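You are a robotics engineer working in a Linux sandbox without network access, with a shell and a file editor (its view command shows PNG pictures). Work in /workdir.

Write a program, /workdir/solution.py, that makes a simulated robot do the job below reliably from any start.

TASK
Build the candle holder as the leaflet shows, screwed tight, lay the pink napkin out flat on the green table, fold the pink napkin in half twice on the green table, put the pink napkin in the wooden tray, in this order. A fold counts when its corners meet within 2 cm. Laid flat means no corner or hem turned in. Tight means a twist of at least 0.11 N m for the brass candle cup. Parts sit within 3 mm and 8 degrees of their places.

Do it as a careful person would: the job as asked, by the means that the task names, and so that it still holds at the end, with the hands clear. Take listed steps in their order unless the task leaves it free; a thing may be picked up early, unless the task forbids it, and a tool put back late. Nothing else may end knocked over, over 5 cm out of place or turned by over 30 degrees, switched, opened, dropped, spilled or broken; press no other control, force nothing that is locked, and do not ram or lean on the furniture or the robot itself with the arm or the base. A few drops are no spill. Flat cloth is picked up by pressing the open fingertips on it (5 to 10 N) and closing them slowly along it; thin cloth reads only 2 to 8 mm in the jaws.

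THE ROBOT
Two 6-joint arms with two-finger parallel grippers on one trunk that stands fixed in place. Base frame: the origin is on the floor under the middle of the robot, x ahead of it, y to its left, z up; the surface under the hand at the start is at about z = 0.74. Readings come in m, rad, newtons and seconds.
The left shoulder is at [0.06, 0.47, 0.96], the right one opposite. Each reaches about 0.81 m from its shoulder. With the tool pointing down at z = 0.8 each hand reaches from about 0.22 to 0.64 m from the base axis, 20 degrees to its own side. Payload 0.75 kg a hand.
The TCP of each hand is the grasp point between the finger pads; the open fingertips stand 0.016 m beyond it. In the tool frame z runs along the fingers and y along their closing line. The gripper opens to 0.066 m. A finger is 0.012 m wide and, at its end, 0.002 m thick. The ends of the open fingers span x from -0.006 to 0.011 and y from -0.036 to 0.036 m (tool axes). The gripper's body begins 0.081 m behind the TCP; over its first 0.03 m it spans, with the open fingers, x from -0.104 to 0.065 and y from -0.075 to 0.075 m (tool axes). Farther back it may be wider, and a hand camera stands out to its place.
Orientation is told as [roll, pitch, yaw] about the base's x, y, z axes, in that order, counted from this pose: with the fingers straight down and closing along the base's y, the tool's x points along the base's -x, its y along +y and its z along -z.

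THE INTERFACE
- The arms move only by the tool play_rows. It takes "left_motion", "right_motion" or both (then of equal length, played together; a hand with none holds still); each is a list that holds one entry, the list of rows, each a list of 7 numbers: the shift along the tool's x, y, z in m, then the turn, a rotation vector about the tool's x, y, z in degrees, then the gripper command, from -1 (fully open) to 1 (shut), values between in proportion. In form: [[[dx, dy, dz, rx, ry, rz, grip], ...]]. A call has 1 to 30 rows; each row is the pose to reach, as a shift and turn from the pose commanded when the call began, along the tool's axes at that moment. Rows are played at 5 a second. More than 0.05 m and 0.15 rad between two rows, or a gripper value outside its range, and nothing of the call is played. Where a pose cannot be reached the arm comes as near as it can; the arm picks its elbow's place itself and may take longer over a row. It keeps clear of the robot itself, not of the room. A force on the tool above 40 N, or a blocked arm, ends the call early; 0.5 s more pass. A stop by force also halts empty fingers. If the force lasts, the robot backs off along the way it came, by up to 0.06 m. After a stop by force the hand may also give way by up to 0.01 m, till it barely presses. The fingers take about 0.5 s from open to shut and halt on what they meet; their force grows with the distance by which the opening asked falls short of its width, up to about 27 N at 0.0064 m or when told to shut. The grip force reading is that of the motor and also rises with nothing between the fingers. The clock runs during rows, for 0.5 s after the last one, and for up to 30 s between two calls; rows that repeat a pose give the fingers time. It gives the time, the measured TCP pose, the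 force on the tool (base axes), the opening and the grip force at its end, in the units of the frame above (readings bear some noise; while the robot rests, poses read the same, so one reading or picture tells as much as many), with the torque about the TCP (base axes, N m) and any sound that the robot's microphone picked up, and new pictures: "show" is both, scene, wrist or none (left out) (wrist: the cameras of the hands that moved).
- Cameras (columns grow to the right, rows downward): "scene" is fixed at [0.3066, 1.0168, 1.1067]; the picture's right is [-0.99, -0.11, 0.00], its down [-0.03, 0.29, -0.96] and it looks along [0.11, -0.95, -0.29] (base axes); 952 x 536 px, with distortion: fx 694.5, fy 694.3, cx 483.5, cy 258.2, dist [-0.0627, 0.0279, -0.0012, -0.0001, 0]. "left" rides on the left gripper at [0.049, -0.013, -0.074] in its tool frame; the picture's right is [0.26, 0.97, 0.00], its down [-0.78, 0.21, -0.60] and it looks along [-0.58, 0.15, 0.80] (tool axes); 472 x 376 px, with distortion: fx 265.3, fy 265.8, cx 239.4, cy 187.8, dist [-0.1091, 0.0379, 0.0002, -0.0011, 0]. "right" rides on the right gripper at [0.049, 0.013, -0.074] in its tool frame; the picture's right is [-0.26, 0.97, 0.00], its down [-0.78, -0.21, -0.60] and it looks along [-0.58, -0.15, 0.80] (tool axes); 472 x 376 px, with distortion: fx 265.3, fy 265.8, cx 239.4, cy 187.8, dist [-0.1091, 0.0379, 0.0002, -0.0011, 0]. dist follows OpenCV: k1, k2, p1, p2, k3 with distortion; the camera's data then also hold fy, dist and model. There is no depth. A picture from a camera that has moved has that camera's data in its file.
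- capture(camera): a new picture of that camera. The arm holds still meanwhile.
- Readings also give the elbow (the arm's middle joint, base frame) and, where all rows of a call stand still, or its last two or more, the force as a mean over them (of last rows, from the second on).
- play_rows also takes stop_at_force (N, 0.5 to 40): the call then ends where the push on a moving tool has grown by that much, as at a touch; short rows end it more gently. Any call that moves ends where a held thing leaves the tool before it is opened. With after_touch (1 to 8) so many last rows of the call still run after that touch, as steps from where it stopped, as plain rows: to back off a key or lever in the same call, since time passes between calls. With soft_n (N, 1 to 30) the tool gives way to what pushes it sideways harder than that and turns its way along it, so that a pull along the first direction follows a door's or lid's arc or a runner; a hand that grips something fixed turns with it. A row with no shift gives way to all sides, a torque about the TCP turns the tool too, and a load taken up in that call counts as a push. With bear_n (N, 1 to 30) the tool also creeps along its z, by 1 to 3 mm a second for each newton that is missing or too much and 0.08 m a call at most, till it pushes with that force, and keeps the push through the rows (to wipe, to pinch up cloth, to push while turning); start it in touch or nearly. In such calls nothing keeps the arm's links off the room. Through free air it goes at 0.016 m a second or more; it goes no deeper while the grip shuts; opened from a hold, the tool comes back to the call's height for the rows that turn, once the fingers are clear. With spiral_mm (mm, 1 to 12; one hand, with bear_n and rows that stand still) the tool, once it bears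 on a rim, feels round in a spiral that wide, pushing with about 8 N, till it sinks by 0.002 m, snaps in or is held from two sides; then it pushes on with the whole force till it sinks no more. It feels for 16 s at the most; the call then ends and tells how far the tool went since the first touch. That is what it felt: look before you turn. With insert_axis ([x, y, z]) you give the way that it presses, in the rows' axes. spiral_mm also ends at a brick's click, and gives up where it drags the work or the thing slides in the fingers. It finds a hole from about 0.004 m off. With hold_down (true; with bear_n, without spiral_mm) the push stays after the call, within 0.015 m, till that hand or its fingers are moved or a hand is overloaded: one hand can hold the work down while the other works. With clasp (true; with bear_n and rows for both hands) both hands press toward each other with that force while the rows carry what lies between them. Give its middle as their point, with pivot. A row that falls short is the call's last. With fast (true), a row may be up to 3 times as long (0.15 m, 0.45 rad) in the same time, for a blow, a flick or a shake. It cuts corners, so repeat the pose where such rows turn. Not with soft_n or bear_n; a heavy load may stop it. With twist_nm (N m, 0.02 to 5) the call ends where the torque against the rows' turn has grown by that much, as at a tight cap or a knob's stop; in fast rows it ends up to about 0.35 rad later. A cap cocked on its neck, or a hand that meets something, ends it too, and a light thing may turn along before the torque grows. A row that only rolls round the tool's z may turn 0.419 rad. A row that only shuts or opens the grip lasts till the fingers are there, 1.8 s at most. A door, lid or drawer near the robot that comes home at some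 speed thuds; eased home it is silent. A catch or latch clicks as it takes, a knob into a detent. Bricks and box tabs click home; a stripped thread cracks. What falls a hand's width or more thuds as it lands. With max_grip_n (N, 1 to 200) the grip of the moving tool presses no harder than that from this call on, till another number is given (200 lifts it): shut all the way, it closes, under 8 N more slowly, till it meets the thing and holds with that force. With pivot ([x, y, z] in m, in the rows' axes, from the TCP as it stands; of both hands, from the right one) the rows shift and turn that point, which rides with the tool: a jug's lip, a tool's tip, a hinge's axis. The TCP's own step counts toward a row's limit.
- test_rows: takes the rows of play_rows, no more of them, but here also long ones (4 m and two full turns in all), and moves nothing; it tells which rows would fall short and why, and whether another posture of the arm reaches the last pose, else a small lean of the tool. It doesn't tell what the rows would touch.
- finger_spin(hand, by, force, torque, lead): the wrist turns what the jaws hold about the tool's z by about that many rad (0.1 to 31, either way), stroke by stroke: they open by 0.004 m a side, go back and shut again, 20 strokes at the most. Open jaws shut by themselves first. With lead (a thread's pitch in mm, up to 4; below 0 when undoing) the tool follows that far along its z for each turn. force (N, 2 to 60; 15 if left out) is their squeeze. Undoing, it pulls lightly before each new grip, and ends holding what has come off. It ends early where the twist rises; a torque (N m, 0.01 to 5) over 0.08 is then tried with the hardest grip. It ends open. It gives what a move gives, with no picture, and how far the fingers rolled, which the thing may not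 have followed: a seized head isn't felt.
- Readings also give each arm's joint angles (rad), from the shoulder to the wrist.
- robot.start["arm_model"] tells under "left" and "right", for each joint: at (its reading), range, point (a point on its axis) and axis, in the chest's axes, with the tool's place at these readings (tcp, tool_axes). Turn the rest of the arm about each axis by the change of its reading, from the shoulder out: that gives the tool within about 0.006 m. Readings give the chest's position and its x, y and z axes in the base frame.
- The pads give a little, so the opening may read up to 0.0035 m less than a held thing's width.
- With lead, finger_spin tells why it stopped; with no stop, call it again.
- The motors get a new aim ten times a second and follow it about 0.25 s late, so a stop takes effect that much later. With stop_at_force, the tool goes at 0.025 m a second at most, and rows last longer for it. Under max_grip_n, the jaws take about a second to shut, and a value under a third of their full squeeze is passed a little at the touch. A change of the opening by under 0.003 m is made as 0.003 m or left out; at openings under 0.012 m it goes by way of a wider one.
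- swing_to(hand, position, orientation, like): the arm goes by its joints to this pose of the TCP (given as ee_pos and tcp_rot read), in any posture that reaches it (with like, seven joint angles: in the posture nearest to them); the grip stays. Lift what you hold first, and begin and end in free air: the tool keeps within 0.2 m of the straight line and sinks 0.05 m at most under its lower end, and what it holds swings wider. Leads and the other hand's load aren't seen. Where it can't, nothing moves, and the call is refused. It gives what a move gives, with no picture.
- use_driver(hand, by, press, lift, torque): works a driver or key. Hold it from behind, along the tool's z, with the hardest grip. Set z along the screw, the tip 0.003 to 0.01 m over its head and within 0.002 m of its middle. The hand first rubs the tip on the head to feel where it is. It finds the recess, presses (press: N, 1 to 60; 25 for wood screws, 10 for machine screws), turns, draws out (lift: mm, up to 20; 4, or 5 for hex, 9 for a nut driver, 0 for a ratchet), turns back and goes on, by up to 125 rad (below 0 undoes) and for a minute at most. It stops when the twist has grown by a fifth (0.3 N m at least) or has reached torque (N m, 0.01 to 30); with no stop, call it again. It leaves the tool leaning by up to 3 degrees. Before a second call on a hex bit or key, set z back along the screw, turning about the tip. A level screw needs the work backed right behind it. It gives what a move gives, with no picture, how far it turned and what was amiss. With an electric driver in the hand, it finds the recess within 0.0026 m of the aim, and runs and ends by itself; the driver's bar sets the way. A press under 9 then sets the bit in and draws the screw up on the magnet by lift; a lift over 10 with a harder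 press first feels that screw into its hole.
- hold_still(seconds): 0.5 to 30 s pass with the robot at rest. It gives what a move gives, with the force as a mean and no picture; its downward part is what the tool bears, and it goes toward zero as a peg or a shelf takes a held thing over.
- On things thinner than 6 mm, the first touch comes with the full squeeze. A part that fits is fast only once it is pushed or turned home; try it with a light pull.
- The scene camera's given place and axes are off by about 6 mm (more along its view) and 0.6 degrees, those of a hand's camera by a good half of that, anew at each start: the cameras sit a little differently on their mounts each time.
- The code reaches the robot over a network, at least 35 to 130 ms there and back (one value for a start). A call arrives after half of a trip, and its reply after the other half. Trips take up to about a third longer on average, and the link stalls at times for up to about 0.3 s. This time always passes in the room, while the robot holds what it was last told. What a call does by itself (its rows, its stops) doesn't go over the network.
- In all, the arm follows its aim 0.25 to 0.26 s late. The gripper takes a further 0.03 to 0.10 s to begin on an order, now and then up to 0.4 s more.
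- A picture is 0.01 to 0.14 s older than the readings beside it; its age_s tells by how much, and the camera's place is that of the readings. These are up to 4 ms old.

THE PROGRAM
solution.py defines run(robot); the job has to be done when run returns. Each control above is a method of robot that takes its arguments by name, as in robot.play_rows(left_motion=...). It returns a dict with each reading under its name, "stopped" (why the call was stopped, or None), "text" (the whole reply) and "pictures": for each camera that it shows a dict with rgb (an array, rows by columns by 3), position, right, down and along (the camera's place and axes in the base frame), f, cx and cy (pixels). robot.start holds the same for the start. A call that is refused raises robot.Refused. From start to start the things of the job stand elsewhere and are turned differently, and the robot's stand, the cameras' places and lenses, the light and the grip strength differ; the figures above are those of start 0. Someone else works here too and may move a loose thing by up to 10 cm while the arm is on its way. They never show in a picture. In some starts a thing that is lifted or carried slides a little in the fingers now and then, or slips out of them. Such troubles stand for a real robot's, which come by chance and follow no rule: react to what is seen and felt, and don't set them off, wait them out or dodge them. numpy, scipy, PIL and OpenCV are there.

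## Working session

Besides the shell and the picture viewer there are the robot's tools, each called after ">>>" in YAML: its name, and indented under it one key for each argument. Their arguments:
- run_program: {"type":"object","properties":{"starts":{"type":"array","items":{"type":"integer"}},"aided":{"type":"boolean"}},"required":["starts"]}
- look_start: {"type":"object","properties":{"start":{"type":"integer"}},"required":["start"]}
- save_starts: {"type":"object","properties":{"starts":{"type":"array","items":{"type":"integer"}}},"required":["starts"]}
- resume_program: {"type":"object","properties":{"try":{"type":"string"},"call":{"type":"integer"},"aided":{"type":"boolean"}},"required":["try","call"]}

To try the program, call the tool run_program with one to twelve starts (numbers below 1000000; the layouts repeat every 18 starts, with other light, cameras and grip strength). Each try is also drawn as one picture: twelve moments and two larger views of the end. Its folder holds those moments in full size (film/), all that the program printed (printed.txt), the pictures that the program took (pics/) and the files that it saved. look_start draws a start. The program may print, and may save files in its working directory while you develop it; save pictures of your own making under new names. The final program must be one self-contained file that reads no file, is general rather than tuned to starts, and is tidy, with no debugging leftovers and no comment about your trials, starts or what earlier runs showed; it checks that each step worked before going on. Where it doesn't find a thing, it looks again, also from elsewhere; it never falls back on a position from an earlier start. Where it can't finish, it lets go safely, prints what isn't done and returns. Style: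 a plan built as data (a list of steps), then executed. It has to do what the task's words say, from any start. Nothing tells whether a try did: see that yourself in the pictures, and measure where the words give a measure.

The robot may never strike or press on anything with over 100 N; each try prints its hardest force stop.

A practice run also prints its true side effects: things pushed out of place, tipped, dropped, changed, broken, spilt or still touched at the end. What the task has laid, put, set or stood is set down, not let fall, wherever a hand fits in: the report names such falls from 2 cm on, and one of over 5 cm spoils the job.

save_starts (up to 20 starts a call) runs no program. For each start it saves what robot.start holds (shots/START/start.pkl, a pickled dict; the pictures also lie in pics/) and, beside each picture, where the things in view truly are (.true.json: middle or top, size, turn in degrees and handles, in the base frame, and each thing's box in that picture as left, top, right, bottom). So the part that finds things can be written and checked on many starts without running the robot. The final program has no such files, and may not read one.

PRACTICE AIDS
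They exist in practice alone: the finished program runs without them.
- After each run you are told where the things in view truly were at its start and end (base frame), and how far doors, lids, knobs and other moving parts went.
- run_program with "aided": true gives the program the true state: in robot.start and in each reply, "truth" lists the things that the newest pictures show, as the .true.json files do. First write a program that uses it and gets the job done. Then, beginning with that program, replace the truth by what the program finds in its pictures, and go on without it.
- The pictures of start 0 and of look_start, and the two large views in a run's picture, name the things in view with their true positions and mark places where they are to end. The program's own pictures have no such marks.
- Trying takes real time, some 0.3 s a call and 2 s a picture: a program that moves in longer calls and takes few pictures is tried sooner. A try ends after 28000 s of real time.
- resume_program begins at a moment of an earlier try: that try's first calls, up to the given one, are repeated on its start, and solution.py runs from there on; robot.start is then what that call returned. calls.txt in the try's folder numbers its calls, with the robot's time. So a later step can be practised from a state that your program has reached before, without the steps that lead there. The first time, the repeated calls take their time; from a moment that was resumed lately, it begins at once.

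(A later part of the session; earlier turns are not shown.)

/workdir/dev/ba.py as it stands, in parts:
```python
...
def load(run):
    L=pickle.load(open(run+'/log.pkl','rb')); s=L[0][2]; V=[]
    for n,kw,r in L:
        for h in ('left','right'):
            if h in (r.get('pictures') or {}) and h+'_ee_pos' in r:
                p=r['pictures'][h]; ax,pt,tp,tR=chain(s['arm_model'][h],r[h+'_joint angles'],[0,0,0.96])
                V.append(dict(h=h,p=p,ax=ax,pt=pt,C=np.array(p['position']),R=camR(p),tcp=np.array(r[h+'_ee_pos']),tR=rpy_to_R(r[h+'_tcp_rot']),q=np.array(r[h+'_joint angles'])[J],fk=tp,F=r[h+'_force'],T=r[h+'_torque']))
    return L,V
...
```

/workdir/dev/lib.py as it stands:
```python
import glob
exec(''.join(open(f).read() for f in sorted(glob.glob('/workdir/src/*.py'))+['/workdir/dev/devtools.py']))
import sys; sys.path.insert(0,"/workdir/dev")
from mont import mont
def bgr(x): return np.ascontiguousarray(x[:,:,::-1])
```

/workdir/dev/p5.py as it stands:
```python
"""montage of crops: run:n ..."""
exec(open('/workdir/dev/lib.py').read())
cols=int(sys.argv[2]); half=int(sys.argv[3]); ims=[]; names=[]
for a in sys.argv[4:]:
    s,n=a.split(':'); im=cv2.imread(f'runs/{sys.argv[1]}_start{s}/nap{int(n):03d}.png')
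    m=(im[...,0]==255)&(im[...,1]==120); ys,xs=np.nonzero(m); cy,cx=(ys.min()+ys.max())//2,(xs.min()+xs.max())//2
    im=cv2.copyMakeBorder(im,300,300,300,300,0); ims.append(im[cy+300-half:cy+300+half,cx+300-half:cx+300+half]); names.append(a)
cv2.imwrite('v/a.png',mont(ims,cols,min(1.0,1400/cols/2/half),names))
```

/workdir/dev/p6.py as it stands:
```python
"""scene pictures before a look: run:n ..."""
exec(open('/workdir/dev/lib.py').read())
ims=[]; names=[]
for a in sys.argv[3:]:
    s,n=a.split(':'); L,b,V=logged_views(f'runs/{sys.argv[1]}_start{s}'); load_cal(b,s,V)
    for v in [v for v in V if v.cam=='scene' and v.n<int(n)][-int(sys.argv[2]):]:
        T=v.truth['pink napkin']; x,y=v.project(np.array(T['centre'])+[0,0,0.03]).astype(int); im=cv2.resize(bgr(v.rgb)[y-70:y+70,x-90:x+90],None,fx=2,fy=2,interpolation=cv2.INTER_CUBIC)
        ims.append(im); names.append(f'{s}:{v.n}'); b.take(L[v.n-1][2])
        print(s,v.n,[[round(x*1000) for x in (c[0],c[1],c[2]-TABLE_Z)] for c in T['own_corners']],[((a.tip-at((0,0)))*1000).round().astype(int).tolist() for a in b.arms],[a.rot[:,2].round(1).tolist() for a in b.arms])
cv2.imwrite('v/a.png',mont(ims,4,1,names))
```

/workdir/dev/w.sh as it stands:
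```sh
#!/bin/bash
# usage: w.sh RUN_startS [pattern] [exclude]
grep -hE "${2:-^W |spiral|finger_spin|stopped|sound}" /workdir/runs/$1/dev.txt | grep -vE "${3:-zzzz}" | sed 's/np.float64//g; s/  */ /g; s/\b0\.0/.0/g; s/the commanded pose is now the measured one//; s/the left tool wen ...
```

```bash
cd /workdir; W=260 dev/w.sh 038_start8 '^W |LOOK' | sed -n '/W site/,$p' | cut -c1-260 | head -70; python3 - <<'E'
import json
t=json.load(open('/workdir/shots/8/pics/000_scene.true.json'))
for x in (t if isinstance(t,list) else t.get('things',[])):
    if 'napkin' in x['name'] or 'tray' in x['name']: print(x)
E
```

```text
W site (array([0.412, 0. ]), .0)
W STEP lay the napkin out flat
LOOK 328 rt 827 area 0.372 [212. 141. 160. 195.] [244. 252.] [223. 223.] True 0.36 0.787 [[437, -86, 1], [496, -144, 16], [392, -232, 1], [307, -22, 1]]
W sweep -1 324 0 [ 0.3051 -.0552] [ 0.3852 -0.2406]
W pinch [15, 15] [.0018, .0024] [.0018, .0024]
W carried [.0018, .0024] [[649, 144, 22], [679, -158, 30], [620, -120, 299], [637, 118, 273]]
W carried [.0018, .0024] [[570, 142, 1], [529, -173, 1], [294, -114, 30], [294, 125, 1]]
W carried [.0018, .0024] [[570, 142, 1], [529, -173, 1], [292, -101, 12], [294, 125, 8]]
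LOOK 349 rt 937 area 0.951 [308. 311. 292. 311.] [438. 426.] [314. 326.] True 0.95 0.753 [[561, 125, 1], [519, -190, 1], [228, -133, 1], [248, 174, 4]]
W square 0 0.6 (array([ 0.4016, -.0049]), -.04971932430457279)
LOOK 361 rt 967 area 0.955 [311. 310. 300. 311.] [432. 439.] [317. 325.] True 0.96 0.752 [[572, 143, 2], [532, -177, 1], [221, -133, 1], [251, 172, 3]]
W square 1 0.6 (array([ 0.4041, -.0024]), -.03996823351165118)
LOOK 373 rt 993 area 0.986 [313. 313. 312. 313.] [444. 440.] [320. 323.] True 0.98 0.745 [[571, 157, 3], [561, -167, 1], [238, -151, 1], [249, 170, 3]]
W STEP fold the napkin in half
W fold (array([ 0.4036, -.0015]), -.031668080535175) (array([ 0.425, -.065]), -0.3) 0.28073505690367995
W pinch [14, 14] [.0021, .0038] [.0021, .0021]
W carried [.0021, .0021] [[615, 49, 16], [514, -260, 4], [515, -251, 15], [607, 43, 11]]
W carried [.0021, .0021] [[556, 64, 1], [460, -248, 6], [456, -241, 3], [556, 62, 1]]
LOOK 390 rt 1124 area 0.503 [158. 315. 155. 312.] [351. 349.] [162. 327.] True 0.52 0.749 [[556, 64, 1], [460, -248, 6], [456, -241, 3], [556, 62, 1]]
W STEP fold the napkin in half again
W fold (array([ 0.4314, -.0682]), 1.2671361745593912) (array([ 0.385, -.07 ]), 1.2207963267948965) 0.12959654235839843
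W pinch [15, 14] [.0028, .0105] [.0024, .0101]
W carried [.0024, .0101] [[493, 53, 9], [499, 19, 25], [398, 49, 15], [441, 110, 1]]
W carried [.0024, .0101] [[467, -2, 1], [475, -30, 1], [399, -2, 2], [397, 60, 1]]
LOOK 407 rt 1303 area 0.284 [161. 130. 160. 163.] [235. 197.] [181. 219.] True 0.3 0.773 [[467, -2, 1], [474, -31, 1], [398, -2, 1], [396, 61, 1]]
W AGAIN the quarters of the napkin do not meet
W STEP lay the napkin out flat
LOOK 410 rt 1307 area 0.282 [163. 130. 160. 161.] [235. 197.] [180. 218.] True 0.3 0.773 [[467, -2, 1], [474, -31, 1], [398, -2, 1], [396, 61, 1]]
W sweep 1 279 0 [0.4019 .0271] [ 0.4345 -0.1416]
W pinch [14, 16] [.0053, .0059] [.0021, .0018]
W carried [.0024, .0042] [[207, 38, 307], [225, -119, 152], [203, 45, 53], [199, 95, 288]]
W carried [.0021, .0021] [[531, 44, 9], [422, -122, 1], [312, 60, 7], [528, 94, 11]]
W carried [.0021, .0021] [[559, 42, 1], [421, -121, 13], [316, 64, 3], [549, 99, 1]]
LOOK 430 rt 1482 area 0.534 [276. 142. 167. 261.] [274. 303.] [276. 283.] True 0.58 0.784 [[648, 137, 1], [474, -114, 19], [345, 108, 1], [596, 206, 1]]
W sweep -1 290 0 [0.348 .0854] [ 0.4744 -.0835]
W pinch [13, 18] [.0018, .0053] [.0018, .0]
W AGAIN the fingers have not got the napkin
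W STEP lay the napkin out flat
LOOK 444 rt 1540 area 0.581 [260. 268. 172. 197.] [293. 328.] [290. 276.] True 0.59 0.781 [[647, 134, 1], [476, -121, 1], [331, 117, 1], [594, 203, 5]]
W sweep -1 283 0 [0.3486 .0938] [ 0.4697 -.0883]
W pinch [18, 11] [.0021, .0021] [.0021, .0021]
W carried [.0018, .0018] [[660, -138, 23], [628, -114, 267], [626, 92, 256], [641, 157, 25]]
W carried [.0018, .0018] [[584, -135, 1], [271, -120, 1], [276, 99, 1], [544, 145, 1]]
W carried [.0018, .0018] [[583, -135, 1], [274, -110, 1], [278, 95, 0], [540, 146, 1]]
LOOK 464 rt 1631 area 0.876 [255. 316. 307. 287.] [395. 427.] [323. 324.] False 0.96 0.754 [[557, -141, 1], [242, -162, 1], [246, 132, 1], [522, 143, 1]]
LOOK 467 rt 1635 area 0.984 [296. 299. 308. 313.] [418. 441.] [323. 333.] True 0.96 0.754 [[557, -141, 1], [242, -162, 1], [246, 132, 1], [522, 143, 1]]
W square 1 0.2 (array([0.3978, .0048]), .057230166985790774)
LOOK 479 rt 1656 area 0.959 [292. 296. 313. 319.] [437. 425.] [320. 328.] True 0.95 0.754 [[564, -146, 1], [242, -146, 1], [240, 143, 1], [516, 144, 1]]
W square 0 0.2 (array([0.3974, .0096]), .045885012003695214)
LOOK 489 rt 1676 area 1.0 [302. 311. 313. 308.] [441. 430.] [325. 325.] True 1.0 0.747 [[566, -151, 1], [244, -154, 1], [245, 164, 1], [533, 141, 1]]
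W square 0 0.2 (array([0.4049, .005 ]), .011097215802838387)
LOOK 501 rt 1700 area 0.99 [304. 307. 314. 300.] [435. 430.] [324. 325.] True 0.98 0.747 [[568, -150, 1], [247, -149, 1], [254, 165, 1], [542, 143, 1]]
W square 0 0.2 (array([0.4098, .0065]), -.002397523731820325)
LOOK 513 rt 1724 area 0.972 [305. 303. 309. 299.] [427. 432.] [327. 324.] True 0.96 0.747 [[572, -141, 1], [254, -142, 1], [261, 168, 1], [550, 150, 1]]
W sweep 1 314 0 [0.5694 0.1402] [ 0.5627 -0.1101]
W pinch [10, 12] [.0, .0018] [.0, .0018]
W AGAIN the fingers have not got the napkin
W STEP lay the napkin out flat
LOOK 527 rt 1766 area 0.95 [306. 305. 307. 285.] [424. 427.] [327. 317.] True 0.95 0.754 [[572, -141, 1], [256, -145, 1], [270, 168, 1], [556, 133, 1]]
W sweep 1 297 0 [0.5754 0.1231] [ 0.5517 -0.1132]
W pinch [12, 12] [.0, .0053] [.0, .0018]
W AGAIN the fingers have not got the napkin
W STEP lay the napkin out flat
LOOK 541 rt 1808 area 0.937 [305. 302. 308. 286.] [428. 421.] [320. 317.] True 0.93 0.754 [[567, -154, 7], [254, -144, 1], [276, 166, 1], [559, 119, 1]]
W sweep 1 294 0 [0.5774 0.1075] [ 0.5512 -0.1279]
W pinch [12, 11] [.0066, .0018] [.0021, .0018]
W carried [.0021, .0018] [[224, -118, 288], [181, -162, 34], [191, 138, 24], [187, 97, 278]]
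W carried [.0021, .0018] [[541, -118, 1], [259, -156, 1], [241, 157, 1], [511, 95, 7]]
W carried [.0021, .0018] [[561, -125, 1], [258, -156, 1], [248, 161, 1], [520, 100, 0]]
LOOK 561 rt 1916 area 0.982 [305. 304. 311. 294.] [430. 429.] [324. 328.] True 0.98 0.748 [[581, -135, 1], [261, -154, 1], [249, 157, 1], [538, 149, 1]]
{'name': 'pink napkin', 'centre': [0.396, -0.125, 0.755], 'corners': [[0.27, -0.158, 0.742], [0.4, -0.255, 0.752], [0.497, -0.087, 0.754], [0.307, -0.022, 0.741]], 'top_z': 0.787, 'own_corners': [[0.437, -0.086, 0.741], [0.496, -0.144, 0.756], [0.392, -0.232, 0.741], [0.307, -0.022, 0.741]], 'lies_open': 0.36, 'box': [520, 233, 663, 294]}
{'name': 'wooden tray', 'top': [0.446, -0.436, 0.745], 'size': [0.218, 0.218], 'yaw': -89.0}
{'name': 'wooden tray', 'centre': [0.446, -0.436, 0.754], 'size': [0.235, 0.235, 0.028], 'yaw': -89.0, 'tilt': 0, 'foot_top_z': [0.74, 0.768], 'box': [541, 191, 678, 239]}
```

```bash
cd /workdir; python3 dev/p5.py 038 5 135 10:514 10:803 12:491 12:640 13:431 17:472 17:667 8:407 8:713 8:737
```

```text
(no output)
```

View /workdir/v/a.png

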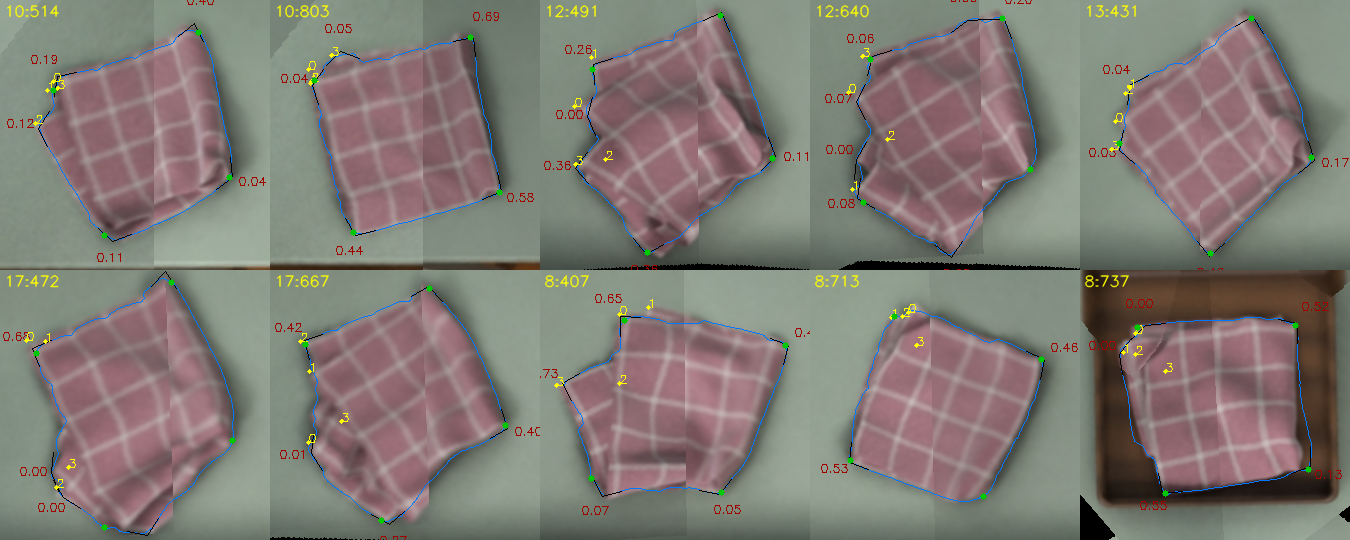

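```bash
cd /workdir; python3 dev/p6.py 038 2 10:514 10:803 13:431 8:713 8:407 12:491; grep -A14 'fold the napkin in half again' runs/038_start12/dev.txt | tail -15 | cut -c1-250
```

```text
10 506 [[454, 262, 33], [470, 244, 11], [439, 242, 1], [453, 253, 31]] [[471, 252, 159], [343, 217, 161]] [[0.0, -0.0, -1.0], [0.5, 0.6, -0.6]]
10 508 [[494, 186, 12], [486, 191, 1], [453, 204, 1], [487, 181, 2]] [[526, 64, 18], [399, 30, 20]] [[0.4, 0.2, -0.9], [0.6, 0.2, -0.8]]
10 795 [[485, 261, 26], [465, 268, 27], [463, 275, 32], [493, 246, 47]] [[463, 255, 157], [326, 211, 156]] [[0.0, -0.0, -1.0], [0.4, 0.6, -0.7]]
10 797 [[505, 193, 3], [491, 191, 2], [493, 191, 4], [519, 171, 1]] [[518, 66, 17], [380, 28, 11]] [[0.3, 0.2, -0.9], [0.5, 0.2, -0.8]]
13 423 [[342, 257, 12], [387, 250, 23], [383, 256, 23], [327, 245, 1]] [[374, 255, 155], [265, 195, 163]] [[-0.0, -0.0, -1.0], [0.4, 0.5, -0.8]]
13 425 [[389, 202, 5], [424, 188, 1], [418, 192, 1], [361, 206, 1]] [[469, 82, 16], [360, 23, 19]] [[-0.2, -0.0, -1.0], [0.2, 0.5, -0.9]]
8 705 [[490, 22, 23], [484, 29, 13], [490, 56, 24], [471, 48, 51]] [[370, 83, 161], [501, 42, 152]] [[0.4, -0.1, -0.9], [0.1, 0.6, -0.8]]
8 707 [[479, -38, 1], [475, -21, 1], [477, -32, 15], [447, -46, 3]] [[307, -101, 17], [432, -150, 8]] [[0.3, -0.1, -1.0], [-0.0, 0.5, -0.9]]
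8 399 [[493, 53, 9], [499, 19, 25], [398, 49, 15], [441, 110, 1]] [[373, 85, 158], [497, 39, 159]] [[0.4, -0.2, -0.9], [0.1, 0.6, -0.8]]
8 401 [[467, -2, 1], [475, -30, 1], [399, -2, 2], [397, 60, 1]] [[310, -102, 17], [426, -145, 6]] [[0.3, -0.1, -1.0], [-0.1, 0.5, -0.8]]
12 483 [[358, 271, 12], [388, 255, 24], [331, 190, 1], [299, 272, 1]] [[377, 259, 154], [266, 191, 162]] [[-0.2, -0.1, -1.0], [0.2, 0.5, -0.8]]
12 485 [[395, 205, 1], [445, 189, 1], [343, 175, 1], [338, 205, 9]] [[468, 82, 17], [353, 21, 14]] [[-0.1, -0.0, -1.0], [0.3, 0.4, -0.9]]
  [625] t=980.9 rt=2357 play_rows  l:5 [0.5049, 0.1024, 0.7822] F[-14.3, 11.7, 2.2] Tz0.06 w0.066 r:5 [0.3666, 0.0666, 0.7803] F[-5.2, -13.2, 3.6] Tz-0.01 w0.066 
  [626] t=982.1 rt=2359 play_rows  l:3 [0.501, 0.1038, 0.757] F[9.6, -6.6, 7.6] Tz0.1 w0.0658 r:3 [0.3666, 0.0672, 0.7618] F[0.0, 2.2, 3.4] Tz-0.02 w0.066 
  [627] t=983.5 rt=2364 play_rows  l:4 [0.5014, 0.1039, 0.7561] F[9.8, -5.9, 24.2] Tz0.04 w0.066 r:4 [0.3666, 0.0648, 0.757] F[-4.0, -7.4, 17.2] Tz0.05 w0.066 
  [628] t=986.0 rt=2372 play_rows  l:12 [0.5013, 0.104, 0.7573] F[1.9, -1.6, 2.4] Tz-0.05 w0.0516 r:12 [0.3676, 0.0653, 0.7578] F[0.2, 4.0, 0.2] Tz-0.02 w0.051 stopped in row 3 (left hand): the held thing left the tool; the commanded pose is now the 
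  [629] t=987.8 rt=2382 play_rows  l:3 [0.5017, 0.1035, 0.7577] F[13.9, -11.6, -3.6] Tz-0.05 w0.0096 r:3 [0.3683, 0.066, 0.7637] F[2.4, 4.0, -0.9] Tz0.0 w0.0046 
  [630] t=988.8 rt=2386 play_rows  l:2 [0.4965, 0.1084, 0.7728] F[4.7, -3.6, -5.2] Tz-0.09 w0.0098 r:2 [0.3631, 0.0606, 0.7748] F[6.3, 13.7, -6.2] Tz0.05 w0.0044 
W pinch [24, 17] [0.0516, 0.051] [0.0098, 0.0044]
  [631] t=993.6 rt=2409 play_rows  l:21 [0.3762, 0.2583, 0.8975] F[-8.8, 3.4, 0.2] Tz0.12 w0.0096 r:21 [0.2595, 0.1722, 0.9099] F[-6.1, -17.2, -0.5] Tz-0.07 w0.0044 
  [632] capture scene
W carried [0.0096, 0.0044] [[342, 266, 1], [317, 224, 1], [349, 188, 1], [390, 260, 13]]
  [633] t=996.6 rt=2428 play_rows  l:11 [0.4826, 0.0794, 0.7829] F[-13.4, 12.6, 2.6] Tz-0.06 w0.0096 r:11 [0.3554, 0.0283, 0.7644] F[1.1, 2.6, 5.0] Tz0.02 w0.0048 
  [634] capture scene
--
W LEFT ['lay the napkin out flat', 'fold the napkin in half', 'fold the napkin in half again', 'find the tray', 'put the napkin in the tray']
  [732] t=1185.9 rt=2869 play_rows  l:13 [0.2836, 0.4283, 0.9626] F[6.5, -0.9, 0.0] Tz-0.12 w0.0332 r:13 [0.3007, -0.4317, 0.9273] F[2.5, 1.2, -2.0] Tz-0.04 w0.033 
```

View /workdir/v/a.png

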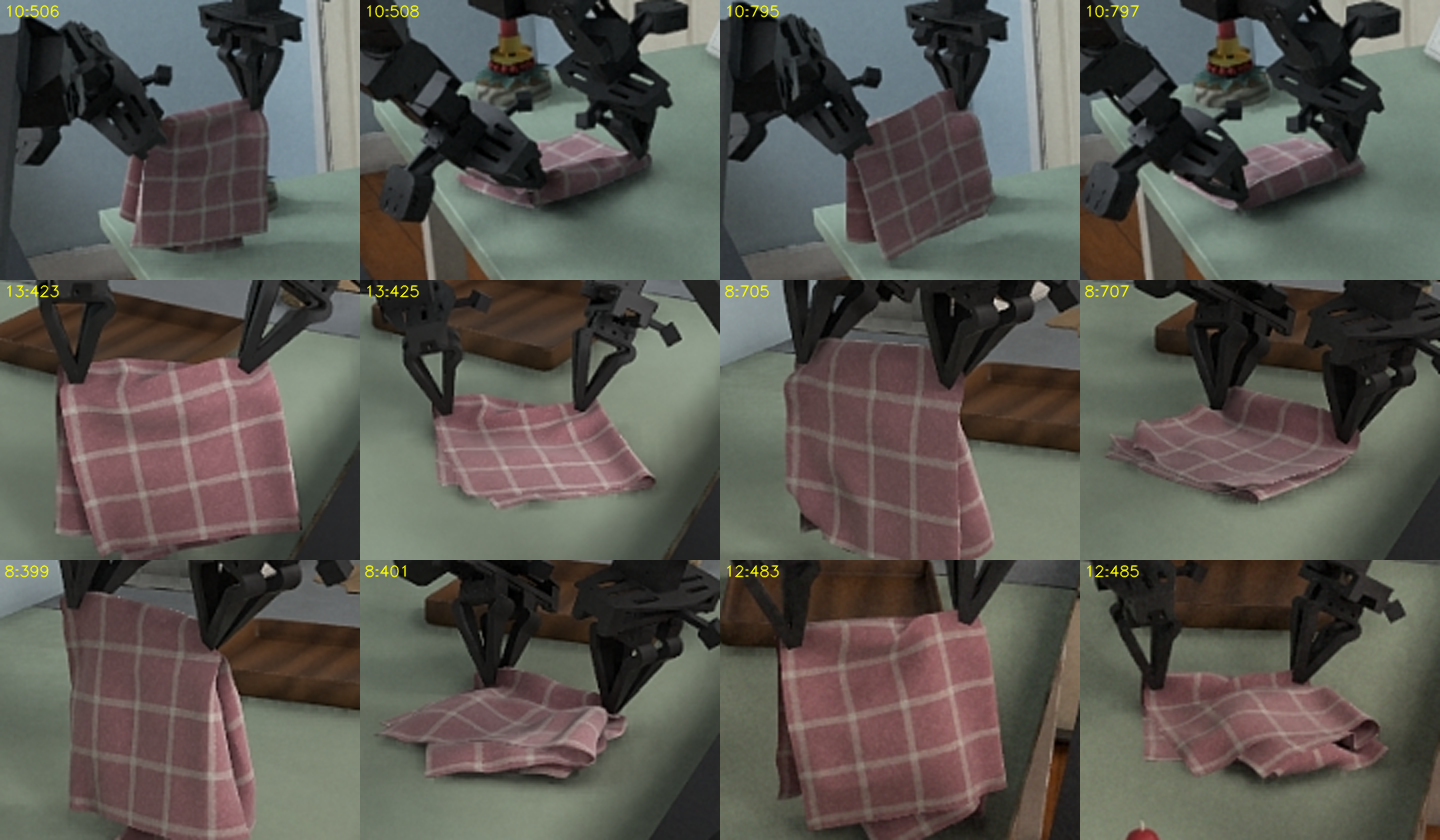

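```bash
cd /workdir; ls -lt dev/*.py | tail -75 | awk '{print $8,$9}' | tr '\n' ' '; echo; for f in dev/x{4,5,6,7,8,9,10,11}.py; do echo "== $f"; cut -c1-220 $f | head -40; done | head -150; ls runs | tr '\n' ' '
```

```text
12:26 dev/p5.py 12:25 dev/p4.py 12:25 dev/p3.py 12:24 dev/p2.py 12:24 dev/p1.py 11:21 dev/m1.py 11:19 dev/g14.py 11:15 dev/z0.py 11:15 dev/z1.py 11:15 dev/devtools.py 11:13 dev/g12.py 11:12 dev/g13.py 11:04 dev/g11.py 11:03 dev/g10.py 10:55 dev/g9.py 10:54 dev/g7.py 10:52 dev/g8.py 10:46 dev/g6.py 10:45 dev/y2.py 10:44 dev/g5.py 10:43 dev/g4.py 10:24 dev/y1.py 10:22 dev/g2.py 10:22 dev/g3.py 10:20 dev/h2.py 10:17 dev/g1.py 09:46 dev/h6.py 09:12 dev/h5.py 09:11 dev/h4.py 09:11 dev/lib.py 09:09 dev/h3.py 09:05 dev/h1.py 08:54 dev/x11.py 08:49 dev/cl.py 08:46 dev/x8.py 07:52 dev/x10.py 07:33 dev/pics.py 07:07 dev/x9.py 06:48 dev/x7.py 06:40 dev/x6.py 06:27 dev/x5.py 06:26 dev/t16.py 06:25 dev/t15.py 06:23 dev/t14.py 06:11 dev/x4.py 06:10 dev/fake.py 06:09 dev/x3.py 06:00 dev/x2.py 05:59 dev/layouts.py 05:48 dev/x1.py 05:46 dev/t13.py 05:30 dev/c3.py 05:29 dev/t12.py 05:22 dev/t11.py 05:21 dev/t10.py 05:20 dev/t9.py 05:20 dev/t8.py 05:19 dev/t7.py 05:18 dev/t6.py 05:18 dev/t5.py 05:16 dev/t4.py 05:15 dev/t3.py 05:08 dev/c2.py 05:08 dev/t2.py 05:07 dev/t1.py 05:05 dev/show.py 05:00 dev/c1.py 04:45 dev/fr.py 04:44 dev/ba2.py 04:43 dev/ba.py 04:39 dev/e2.py 04:37 dev/camu.py 04:37 dev/mont.py 04:34 dev/e1.py 04:34 dev/base0.py 
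== dev/x4.py
def run(robot):
    robot,body,front,y0=setup(robot); L,R=body.arms; y0-=0.03
    def both(x,h,sep,lean=0.0): return {a:a.reaching(at((x,y0+a.side*sep/2),h),tilt(attitude(-a.side*math.pi/2),lean)) for a in body.arms}
    sep=0.28; xe=0.345
    body.move(path(both(0.45,0.31,sep),both(xe+0.27,0.31,sep)),speed=0.15,rest=2,grip=1)
    body.move(path(*[both(xe+0.27-0.28*s,0.29-0.25*s,sep,-0.35*s) for s in (0.1,0.25,0.5,0.75,1)],both(xe,0.006,sep,-0.35)),speed=0.15); body.view(L); body.view(R)
    spread(body,both(xe,0.001,sep),(-1,0),0.06)
    centre=np.array([0.43,y0]); n=look(body,centre,'pass1')
    for k in range(2):
        if n.area/SIDE**2>0.975: break
        nl,nr,fl,fr=quad(n); way=unit(nl+nr-fl-fr); ax=unit(nl-nr)
        drag(body,{L:flat_pose(L,nl-way*0.012-ax*0.02,-math.pi/2),R:flat_pose(R,nr-way*0.012+ax*0.02,math.pi/2)},{L:way*0.04,R:way*0.04}) if min(nl[0],nr[0])>0.29 else drag(body,{L:drag_pose(L,fl+way*0.015-ax*0.02,-way*0
        n=look(body,centre,'polish')
    nl,nr,fl,fr=quad(n); ax=unit(nl+fl-nr-fr)
    ps={L:flat_pose(L,(nl+fl)/2-ax*0.016,heading(-ax)),R:flat_pose(R,(nr+fr)/2+ax*0.016,heading(ax))}
    pinch(body,ps,0.045); say('W',robot.truth['pink napkin']['own_corners']); body.view(); say('W',robot.truth['pink napkin']['own_corners'])
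    sep=norm(L.tip-R.tip); x=(L.tip[0]+R.tip[0])/2
    body.move(path(both(x,0.17,sep),both(0.50,0.16,sep,0.2)),speed=0.1,grip=1,rest=2); body.view(); say('W',L.width,R.width,robot.truth['pink napkin']['own_corners'])
    body.move(path(both(0.46,0.13,sep,0.3),both(0.34,0.015,sep,0.6)),speed=0.12); body.view(L)
    body.still(body.arms,[0.4,0]); body.move({a:[(a.pos+[-0.01,0,0.06],a.rot)] for a in body.arms},speed=0.1)
    n=look(body,centre,'fold1'); body.view()
    nl,nr,fl,fr=quad(n); ax=unit(nl+fl-nr-fr); c=(nl+nr+fl+fr)/4
    body.go(L,park_pose(L))
    pinch(body,{R:flat_pose(R,c,heading(ax)-math.pi/2)},0.045); body.view(); say('W',robot.truth['pink napkin']['own_corners'])
    def one(y,h,lean=0): return R.reaching(at((c[0],c[1]+y),h),tilt(attitude(0),lean,(-1,0,0)))
    body.go(R,one(0,0.17),one(0.06,0.16,0.2),speed=0.1,grip=1,rest=2); body.view(); say('W',R.width,robot.truth['pink napkin']['own_corners'])
    body.go(R,one(0.02,0.13,0.3),one(-0.10,0.015,0.6),speed=0.12); body.view(R)
    body.still([R],[0.4,0]); body.go(R,(R.pos+[0,-0.02,0.06],R.rot),speed=0.1)
    n=look(body,centre,'fold2'); body.view()
== dev/x5.py
def run(robot):
    robot,body,front,y0=setup(robot); L,R=body.arms; y0-=0.035
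    P=lambda *a,**k: pair(body,*a,**k)
    sep=0.28; xe=0.29
    body.move(path(P((0.45,y0),0,sep,0.31),P((xe+0.27,y0),0,sep,0.31)),speed=0.15,rest=2,grip=1)
    body.move(path(*[P((xe+0.27-0.27*s,y0),0,sep,0.29-0.265*s) for s in (0.1,0.25,0.5,0.75,1)]),speed=0.15)
    body.still(body.arms,[0,-0.5]); lift(body,body.arms,0.08)
    centre=np.array([0.42,y0]); n=look(body,centre,'pass1')
    a,b=two_corners(body,n); s=unit(a.xy-b.xy); nn=-across(s); sep=norm(a.xy-b.xy)-0.032
    pinch(body,P((a.xy+b.xy)/2-nn*0.096,heading(nn),sep,0.001,free=False),0.045)
    lift(body,body.arms,0.05,speed=0.1,grip=1); x0=front+0.03
    body.move(path(P((0.36,y0),0,sep,0.24),P((x0+0.01,y0),0,sep,0.235)),speed=0.12,rest=3); say('W',L.width,R.width,corners(body))
    body.move(path(P((x0+0.03,y0),0,sep,0.21),P((x0+0.10,y0),0,sep,0.15),P((x0+0.19,y0),0,sep,0.10)),speed=0.12,rest=1); say('W',corners(body))
    body.move(path(P((x0+0.165,y0),0,sep,0.07),P((x0+0.11,y0),0,sep,0.02)),speed=0.1); say('W',corners(body))
    body.still(body.arms,[0.4,0]); lift(body,body.arms,0.08)
    n=look(body,centre,'pass2')
    for k in range(2):
        if n.area/SIDE**2>0.975: break
        nl,nr,fl,fr=quad(n); s=unit(nl-nr); way=-across(s); gl=nl+way*(SIDE+0.015)-fl; gr=nr+way*(SIDE+0.015)-fr
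        gl=way*(gl@way); gr=way*(gr@way)
        drag(body,{L:drag_pose(L,fl-way*0.013-s*0.02,gl,-1.0),R:drag_pose(R,fr-way*0.013+s*0.02,gr,1.0)},{L:gl,R:gr},force=3)
        n=look(body,centre,'polish')
    nl,nr,fl,fr=quad(n); s=unit(nl+fl-nr-fr); nn=-across(s); c=(nl+nr+fl+fr)/4; sep=norm(nl+fl-nr-fr)/2-0.032
    if not os.path.exists('.link'): sep=0.288
    phi=math.radians(-15); c1=np.array([0.435,-0.045])
    fold(body,c,heading(nn),sep,c1-toward(phi)*0.08,phi,0.5,0.0)
    n=look(body,c1,'fold1'); c,u,w,h=rect(n); u=u*np.sign(u[1]); say('W rect',c,u,w,h); sep=h-0.032
    if not os.path.exists('.link'): c,u,sep=c1,across(toward(phi)),0.128
    fold(body,c,heading(u),sep,c-u*0.08,heading(u),0.4,0.9)
    n=look(body,c1,'fold2'); body.view()
def fold(body,c,a0,sep,e,a1,tl,slack):
    A=lambda *a:abreast(body,*a); nn=toward(a1)
    st=[A(c,a0,sep,0.001),A(c,a0,sep,0.18,0,0.9),A(e+nn*0.12,a1,sep,0.175,0,0.9),A(e+nn*0.06,a1,sep,0.08,tl/2,0.9),A(e,a1,sep,0.015,tl,slack)]
    cost,ps=plan_hands(st); say('W plan',cost)
    if ps is None: raise Failed('no plan')
    approach(body,ps[0])
    pinch(body,ps[0],0.045)
    body.move(legs([{a:raised(p,0.03) for a,p in ps[0].items()}]+ps[1:3]),speed=0.12,grip=1,rest=3); say('W',body.left.width,body.right.width,corners(body))
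    body.move(legs(ps[3:]),speed=0.12)
    body.still(body.arms,[0.4,0]); body.move({a:[(a.pos+np.r_[-nn*0.015,0.07],a.rot)] for a in body.arms},speed=0.1)
== dev/x6.py
def pass_along(body,n,far,gap,y0,xn,inset=0.008):
    mid,s,w=hem(body,n,far); out=-across(s)*(1 if far else -1); Y=np.array([0,1.0]); X=np.array([1.0,0])*(1 if far else -1)
    span=w-2*inset-gap; held=SIDE-2*inset-2*gap-0.004; end=np.array([xn+SIDE-0.01 if far else xn+0.01,y0]); start=end-X*0.31
    A=lambda *a:along(body,*a)
    st=[A(mid-out*0.01,s,span,0.001),A(mid-out*0.02,s,held,0.06,0.45),A(np.array([0.39,y0]),Y,held,0.335,0.6),A(start,Y,held,0.325,0.6),A(start+X*0.06,Y,held,0.28,0.6),A(start+X*0.19,Y,held,0.14,0.6),A(end,Y,held,0.025,0
    ps=planned(st); approach(body,ps[0]); pinch(body,ps[0],gap)
    body.move(legs(ps[1:2]),speed=0.1,grip=1); say('W',body.left.width,body.right.width)
    if min(a.width for a in body.arms)<0.0005:
        body.move(legs([{a:raised(p,0.01) for a,p in ps[0].items()}])); body.still(body.arms,[0,-1]); lift(body,body.arms,0.08); return
    body.move(legs(ps[2:3]),speed=0.15,rest=3); say('W hang',corners(body))
    for amp in (0.04,0.08):
        sw=[-1,0,1,0,-1,0,1,0,-1,0,1,0,0,0,0,0]
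        body.play({a:[[*(a.commanded.T@[amp*k,0,0]),0,0,0,1] for k in sw] for a in body.arms},fast=True); say('W shaken',amp,body.left.width,body.right.width,corners(body))
        t=body.robot.truth['pink napkin']['own_corners']
        if sorted(c[2] for c in t)[1]<0.785: break
    body.move(legs(ps[3:4]),speed=0.15,rest=2)
    body.move(legs(ps[4:7]),speed=0.15); body.view(body.left); say('W',corners(body))
    body.move(legs(ps[7:8]),speed=0.05); body.follow({a:[p,p] for a,p in ps[7].items()},press=[2,4]); body.view(body.left)
    ws=np.linspace(0.014,0.05,6); t0={a:a.tip for a in body.arms}
    body.follow({a:[between(ps[7][a],ps[8][a],k/8) for k in range(1,9)] for a in body.arms},grip=[grip_for(x) for x in [*ws,0.05,0.05]],press=4); body.view(body.left)
    say('DRAG spread',[a.tip-t0[a] for a in body.arms])
    lift(body,body.arms,0.07,speed=0.1)
def widen(body,n,far):
    mid,s,w=hem(body,n,far); out=-across(s)*(1 if far else -1); L,R=body.arms
    if w>0.312 and os.path.exists('.link'): return False
    stretch(body,{a:mid-out*0.012+s*a.side*(w/2-0.012) for a in body.arms},{a:s*a.side*((SIDE-w)/2+0.015) for a in body.arms}); return True
def diagonal(body,n,k):
    t=[np.array(c[:2]) for c in sorted(body.robot.truth['pink napkin']['own_corners'])]
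    near,far=sorted(t[:2],key=lambda c:-c[1]),sorted(t[2:],key=lambda c:-c[1]); L,R=body.arms
    a,b=(near[0],far[1]) if k==0 else (far[0],near[1]); d=unit(a-b); m=(SIDE*2**0.5-norm(a-b))/2+0.02
    stretch(body,{L:a-d*0.016,R:b+d*0.016},{L:d*m,R:-d*m})
def run(robot):
    robot,body,front,y0=setup(robot); L,R=body.arms; y0-=0.045; centre=np.array([0.42,y0])
    n=look(body,centre,'begin')
    pass_along(body,n,True,0.035,y0,0.275); n=look(body,centre,'far')
    for k in (0,1): diagonal(body,n,k); n=look(body,centre,'diag')
== dev/x7.py
def pass_along(body,n,far,gap,y0,xs,xe,inset=0.008):
    mid,s,w=hem(body,n,far); out=-across(s)*(1 if far else -1); Y=np.array([0,1.0]); X=np.array([1.0,0])*(1 if far else -1)
    span=w-2*inset-gap; held=SIDE-2*inset-2*gap-0.004; end=np.array([xe,y0]); start=np.array([xs,y0])
    A=lambda *a:along(body,*a); H=0.26
    st=[A(mid-out*0.01,s,span,0.001),A(mid-out*0.02,s,held,0.06,0.45),A((mid+start)/2,Y,held,0.27,0.6),A(start,Y,held,H+0.06,0.6),
        A(start,Y,held,H+0.02,0.3),A(start+X*0.08,Y,held,H,0.3),A(start+X*0.16,Y,held,H-0.025,0.3),A((start+X*0.16+end)/2,Y,held,0.13,0.3),A(end,Y,held,0.02,0.0),A(end+X*0.003,Y,held-0.026,0.001),A(end+X*0.04,Y,held+gap+
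    ps=planned(st)
    for a in body.arms:
        ridge=ps[0][a][1].T@np.r_[-out,0]
        for k in (4,5,6):
            ln=0.31-0.032*(1+(ps[k][a][1]@ridge)[2]); ps[k][a]=raised(ps[k][a],ln-H); say('W len',a.name,k,round(ln,3))
    approach(body,ps[0]); pinch(body,ps[0],gap)
    body.move(legs(ps[1:2]),speed=0.1,grip=1); say('W',body.left.width,body.right.width)
    body.move(legs(ps[2:5]),speed=0.15,rest=4); say('W hang',corners(body))
    body.move(legs(ps[5:7]),speed=0.12); say('W touch',corners(body))
    body.move(legs(ps[7:9]),speed=0.15); body.view(body.left); say('W',corners(body))
    body.move(legs(ps[9:10]),speed=0.05); body.follow({a:[p,p] for a,p in ps[9].items()},press=[1,2]); body.view(body.left)
    ws=np.linspace(0.014,0.05,6); t0={a:a.tip for a in body.arms}
    body.follow({a:[between(ps[9][a],ps[10][a],k/8) for k in range(1,9)] for a in body.arms},grip=[grip_for(x) for x in [*ws,0.05,0.05]],press=2); body.view(body.left)
    say('DRAG spread',[(a.tip-t0[a],a.force[2],a.tip[2]) for a in body.arms])
    lift(body,body.arms,0.07,speed=0.1)
def run(robot):
    robot,body,front,y0=setup(robot); L,R=body.arms; y0-=0.045; centre=np.array([0.45,y0])
    n=look(body,centre,'begin')
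    pass_along(body,n,True,0.035,y0,0.235,0.575); n=look(body,centre,'far')
== dev/x8.py
def run(robot):
    robot,body,front,y0=setup(robot); L,R=body.arms
    c,u,sep=np.array([0.40,-0.034]),unit([0.2708,0.9626]),0.128
    fold3(body,c,heading(u),sep,c-u*0.11,heading(u),0.5,0.9,hang=0.14,stop=0.018,rise=0.010,soft=2,tail=0.10)
    n=look(body,c,'fold2'); body.view()
== dev/x9.py
def run(robot):
    robot,body,front,y0=setup(robot); L,R=body.arms
    a,b=np.array([0.518,0.098]),np.array([0.44,-0.21]); s=unit(a-b); out=-across(s); mid=(a+b)/2
    for gap,force,inset,cross in ((0.06,7,0.016,0),(0.06,16,0.016,0),(0.06,7,0.002,0),(0.06,2,0.016,0),(0.06,7,0.016,1)):
        xy=mid-out*inset; p=planned([{R:Station(at(xy,0.001),heading(out if cross else s))}])[0]
        approach(body,p,0); pinch(body,p,gap,force); body.go(R,raised(p[R],0.05),speed=0.1,grip=1,rest=1)
        body.view(L); say('W',gap,force,inset,cross,R.width,corners(body),robot.truth['pink napkin']['centre'])
        body.go(R,raised(p[R],0.003),speed=0.08); body.follow({R:[p[R]]*2},press=[2,4]); body.still([R],[grip_for(x) for x in (0.015,0.03,0.045,0.06,0.066)]); lift(body,[R],0.06)
    look(body,mid,'end')
002_start0 003_start15 003_start16 003_start2 003_start6 004_start10 004_start11 004_start13 005_start10 005_start11 005_start13 006_start1 006_start10 006_start11 006_start12 006_start13 006_start2 006_start3 006_start4 006_start6 006_start8 007_start1 007_start11 007_start13 007_start2 007_start3 007_start4 007_start6 007_start8 008_start11 009_start11 010_start11 011_start11 012_start11 013_start11 014_start11 015_start11 016_start11 017_start11 018_start11 019_start11 020_start11 021_start11 022_start11 023_start11 024_start11 025_start11 026_start11 027_start11 028_start11 029_start11 030_start11 031_start11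 032_start11 032_start16 032_start2 033_start11 034_start11 035_start11 036_start0 036_start10 036_start16 036_start17 036_start3 037_start0 038_start0 038_start10 038_start11 038_start12 038_start13 038_start15 038_start17 038_start2 038_start3 038_start4 038_start6 038_start8 
```

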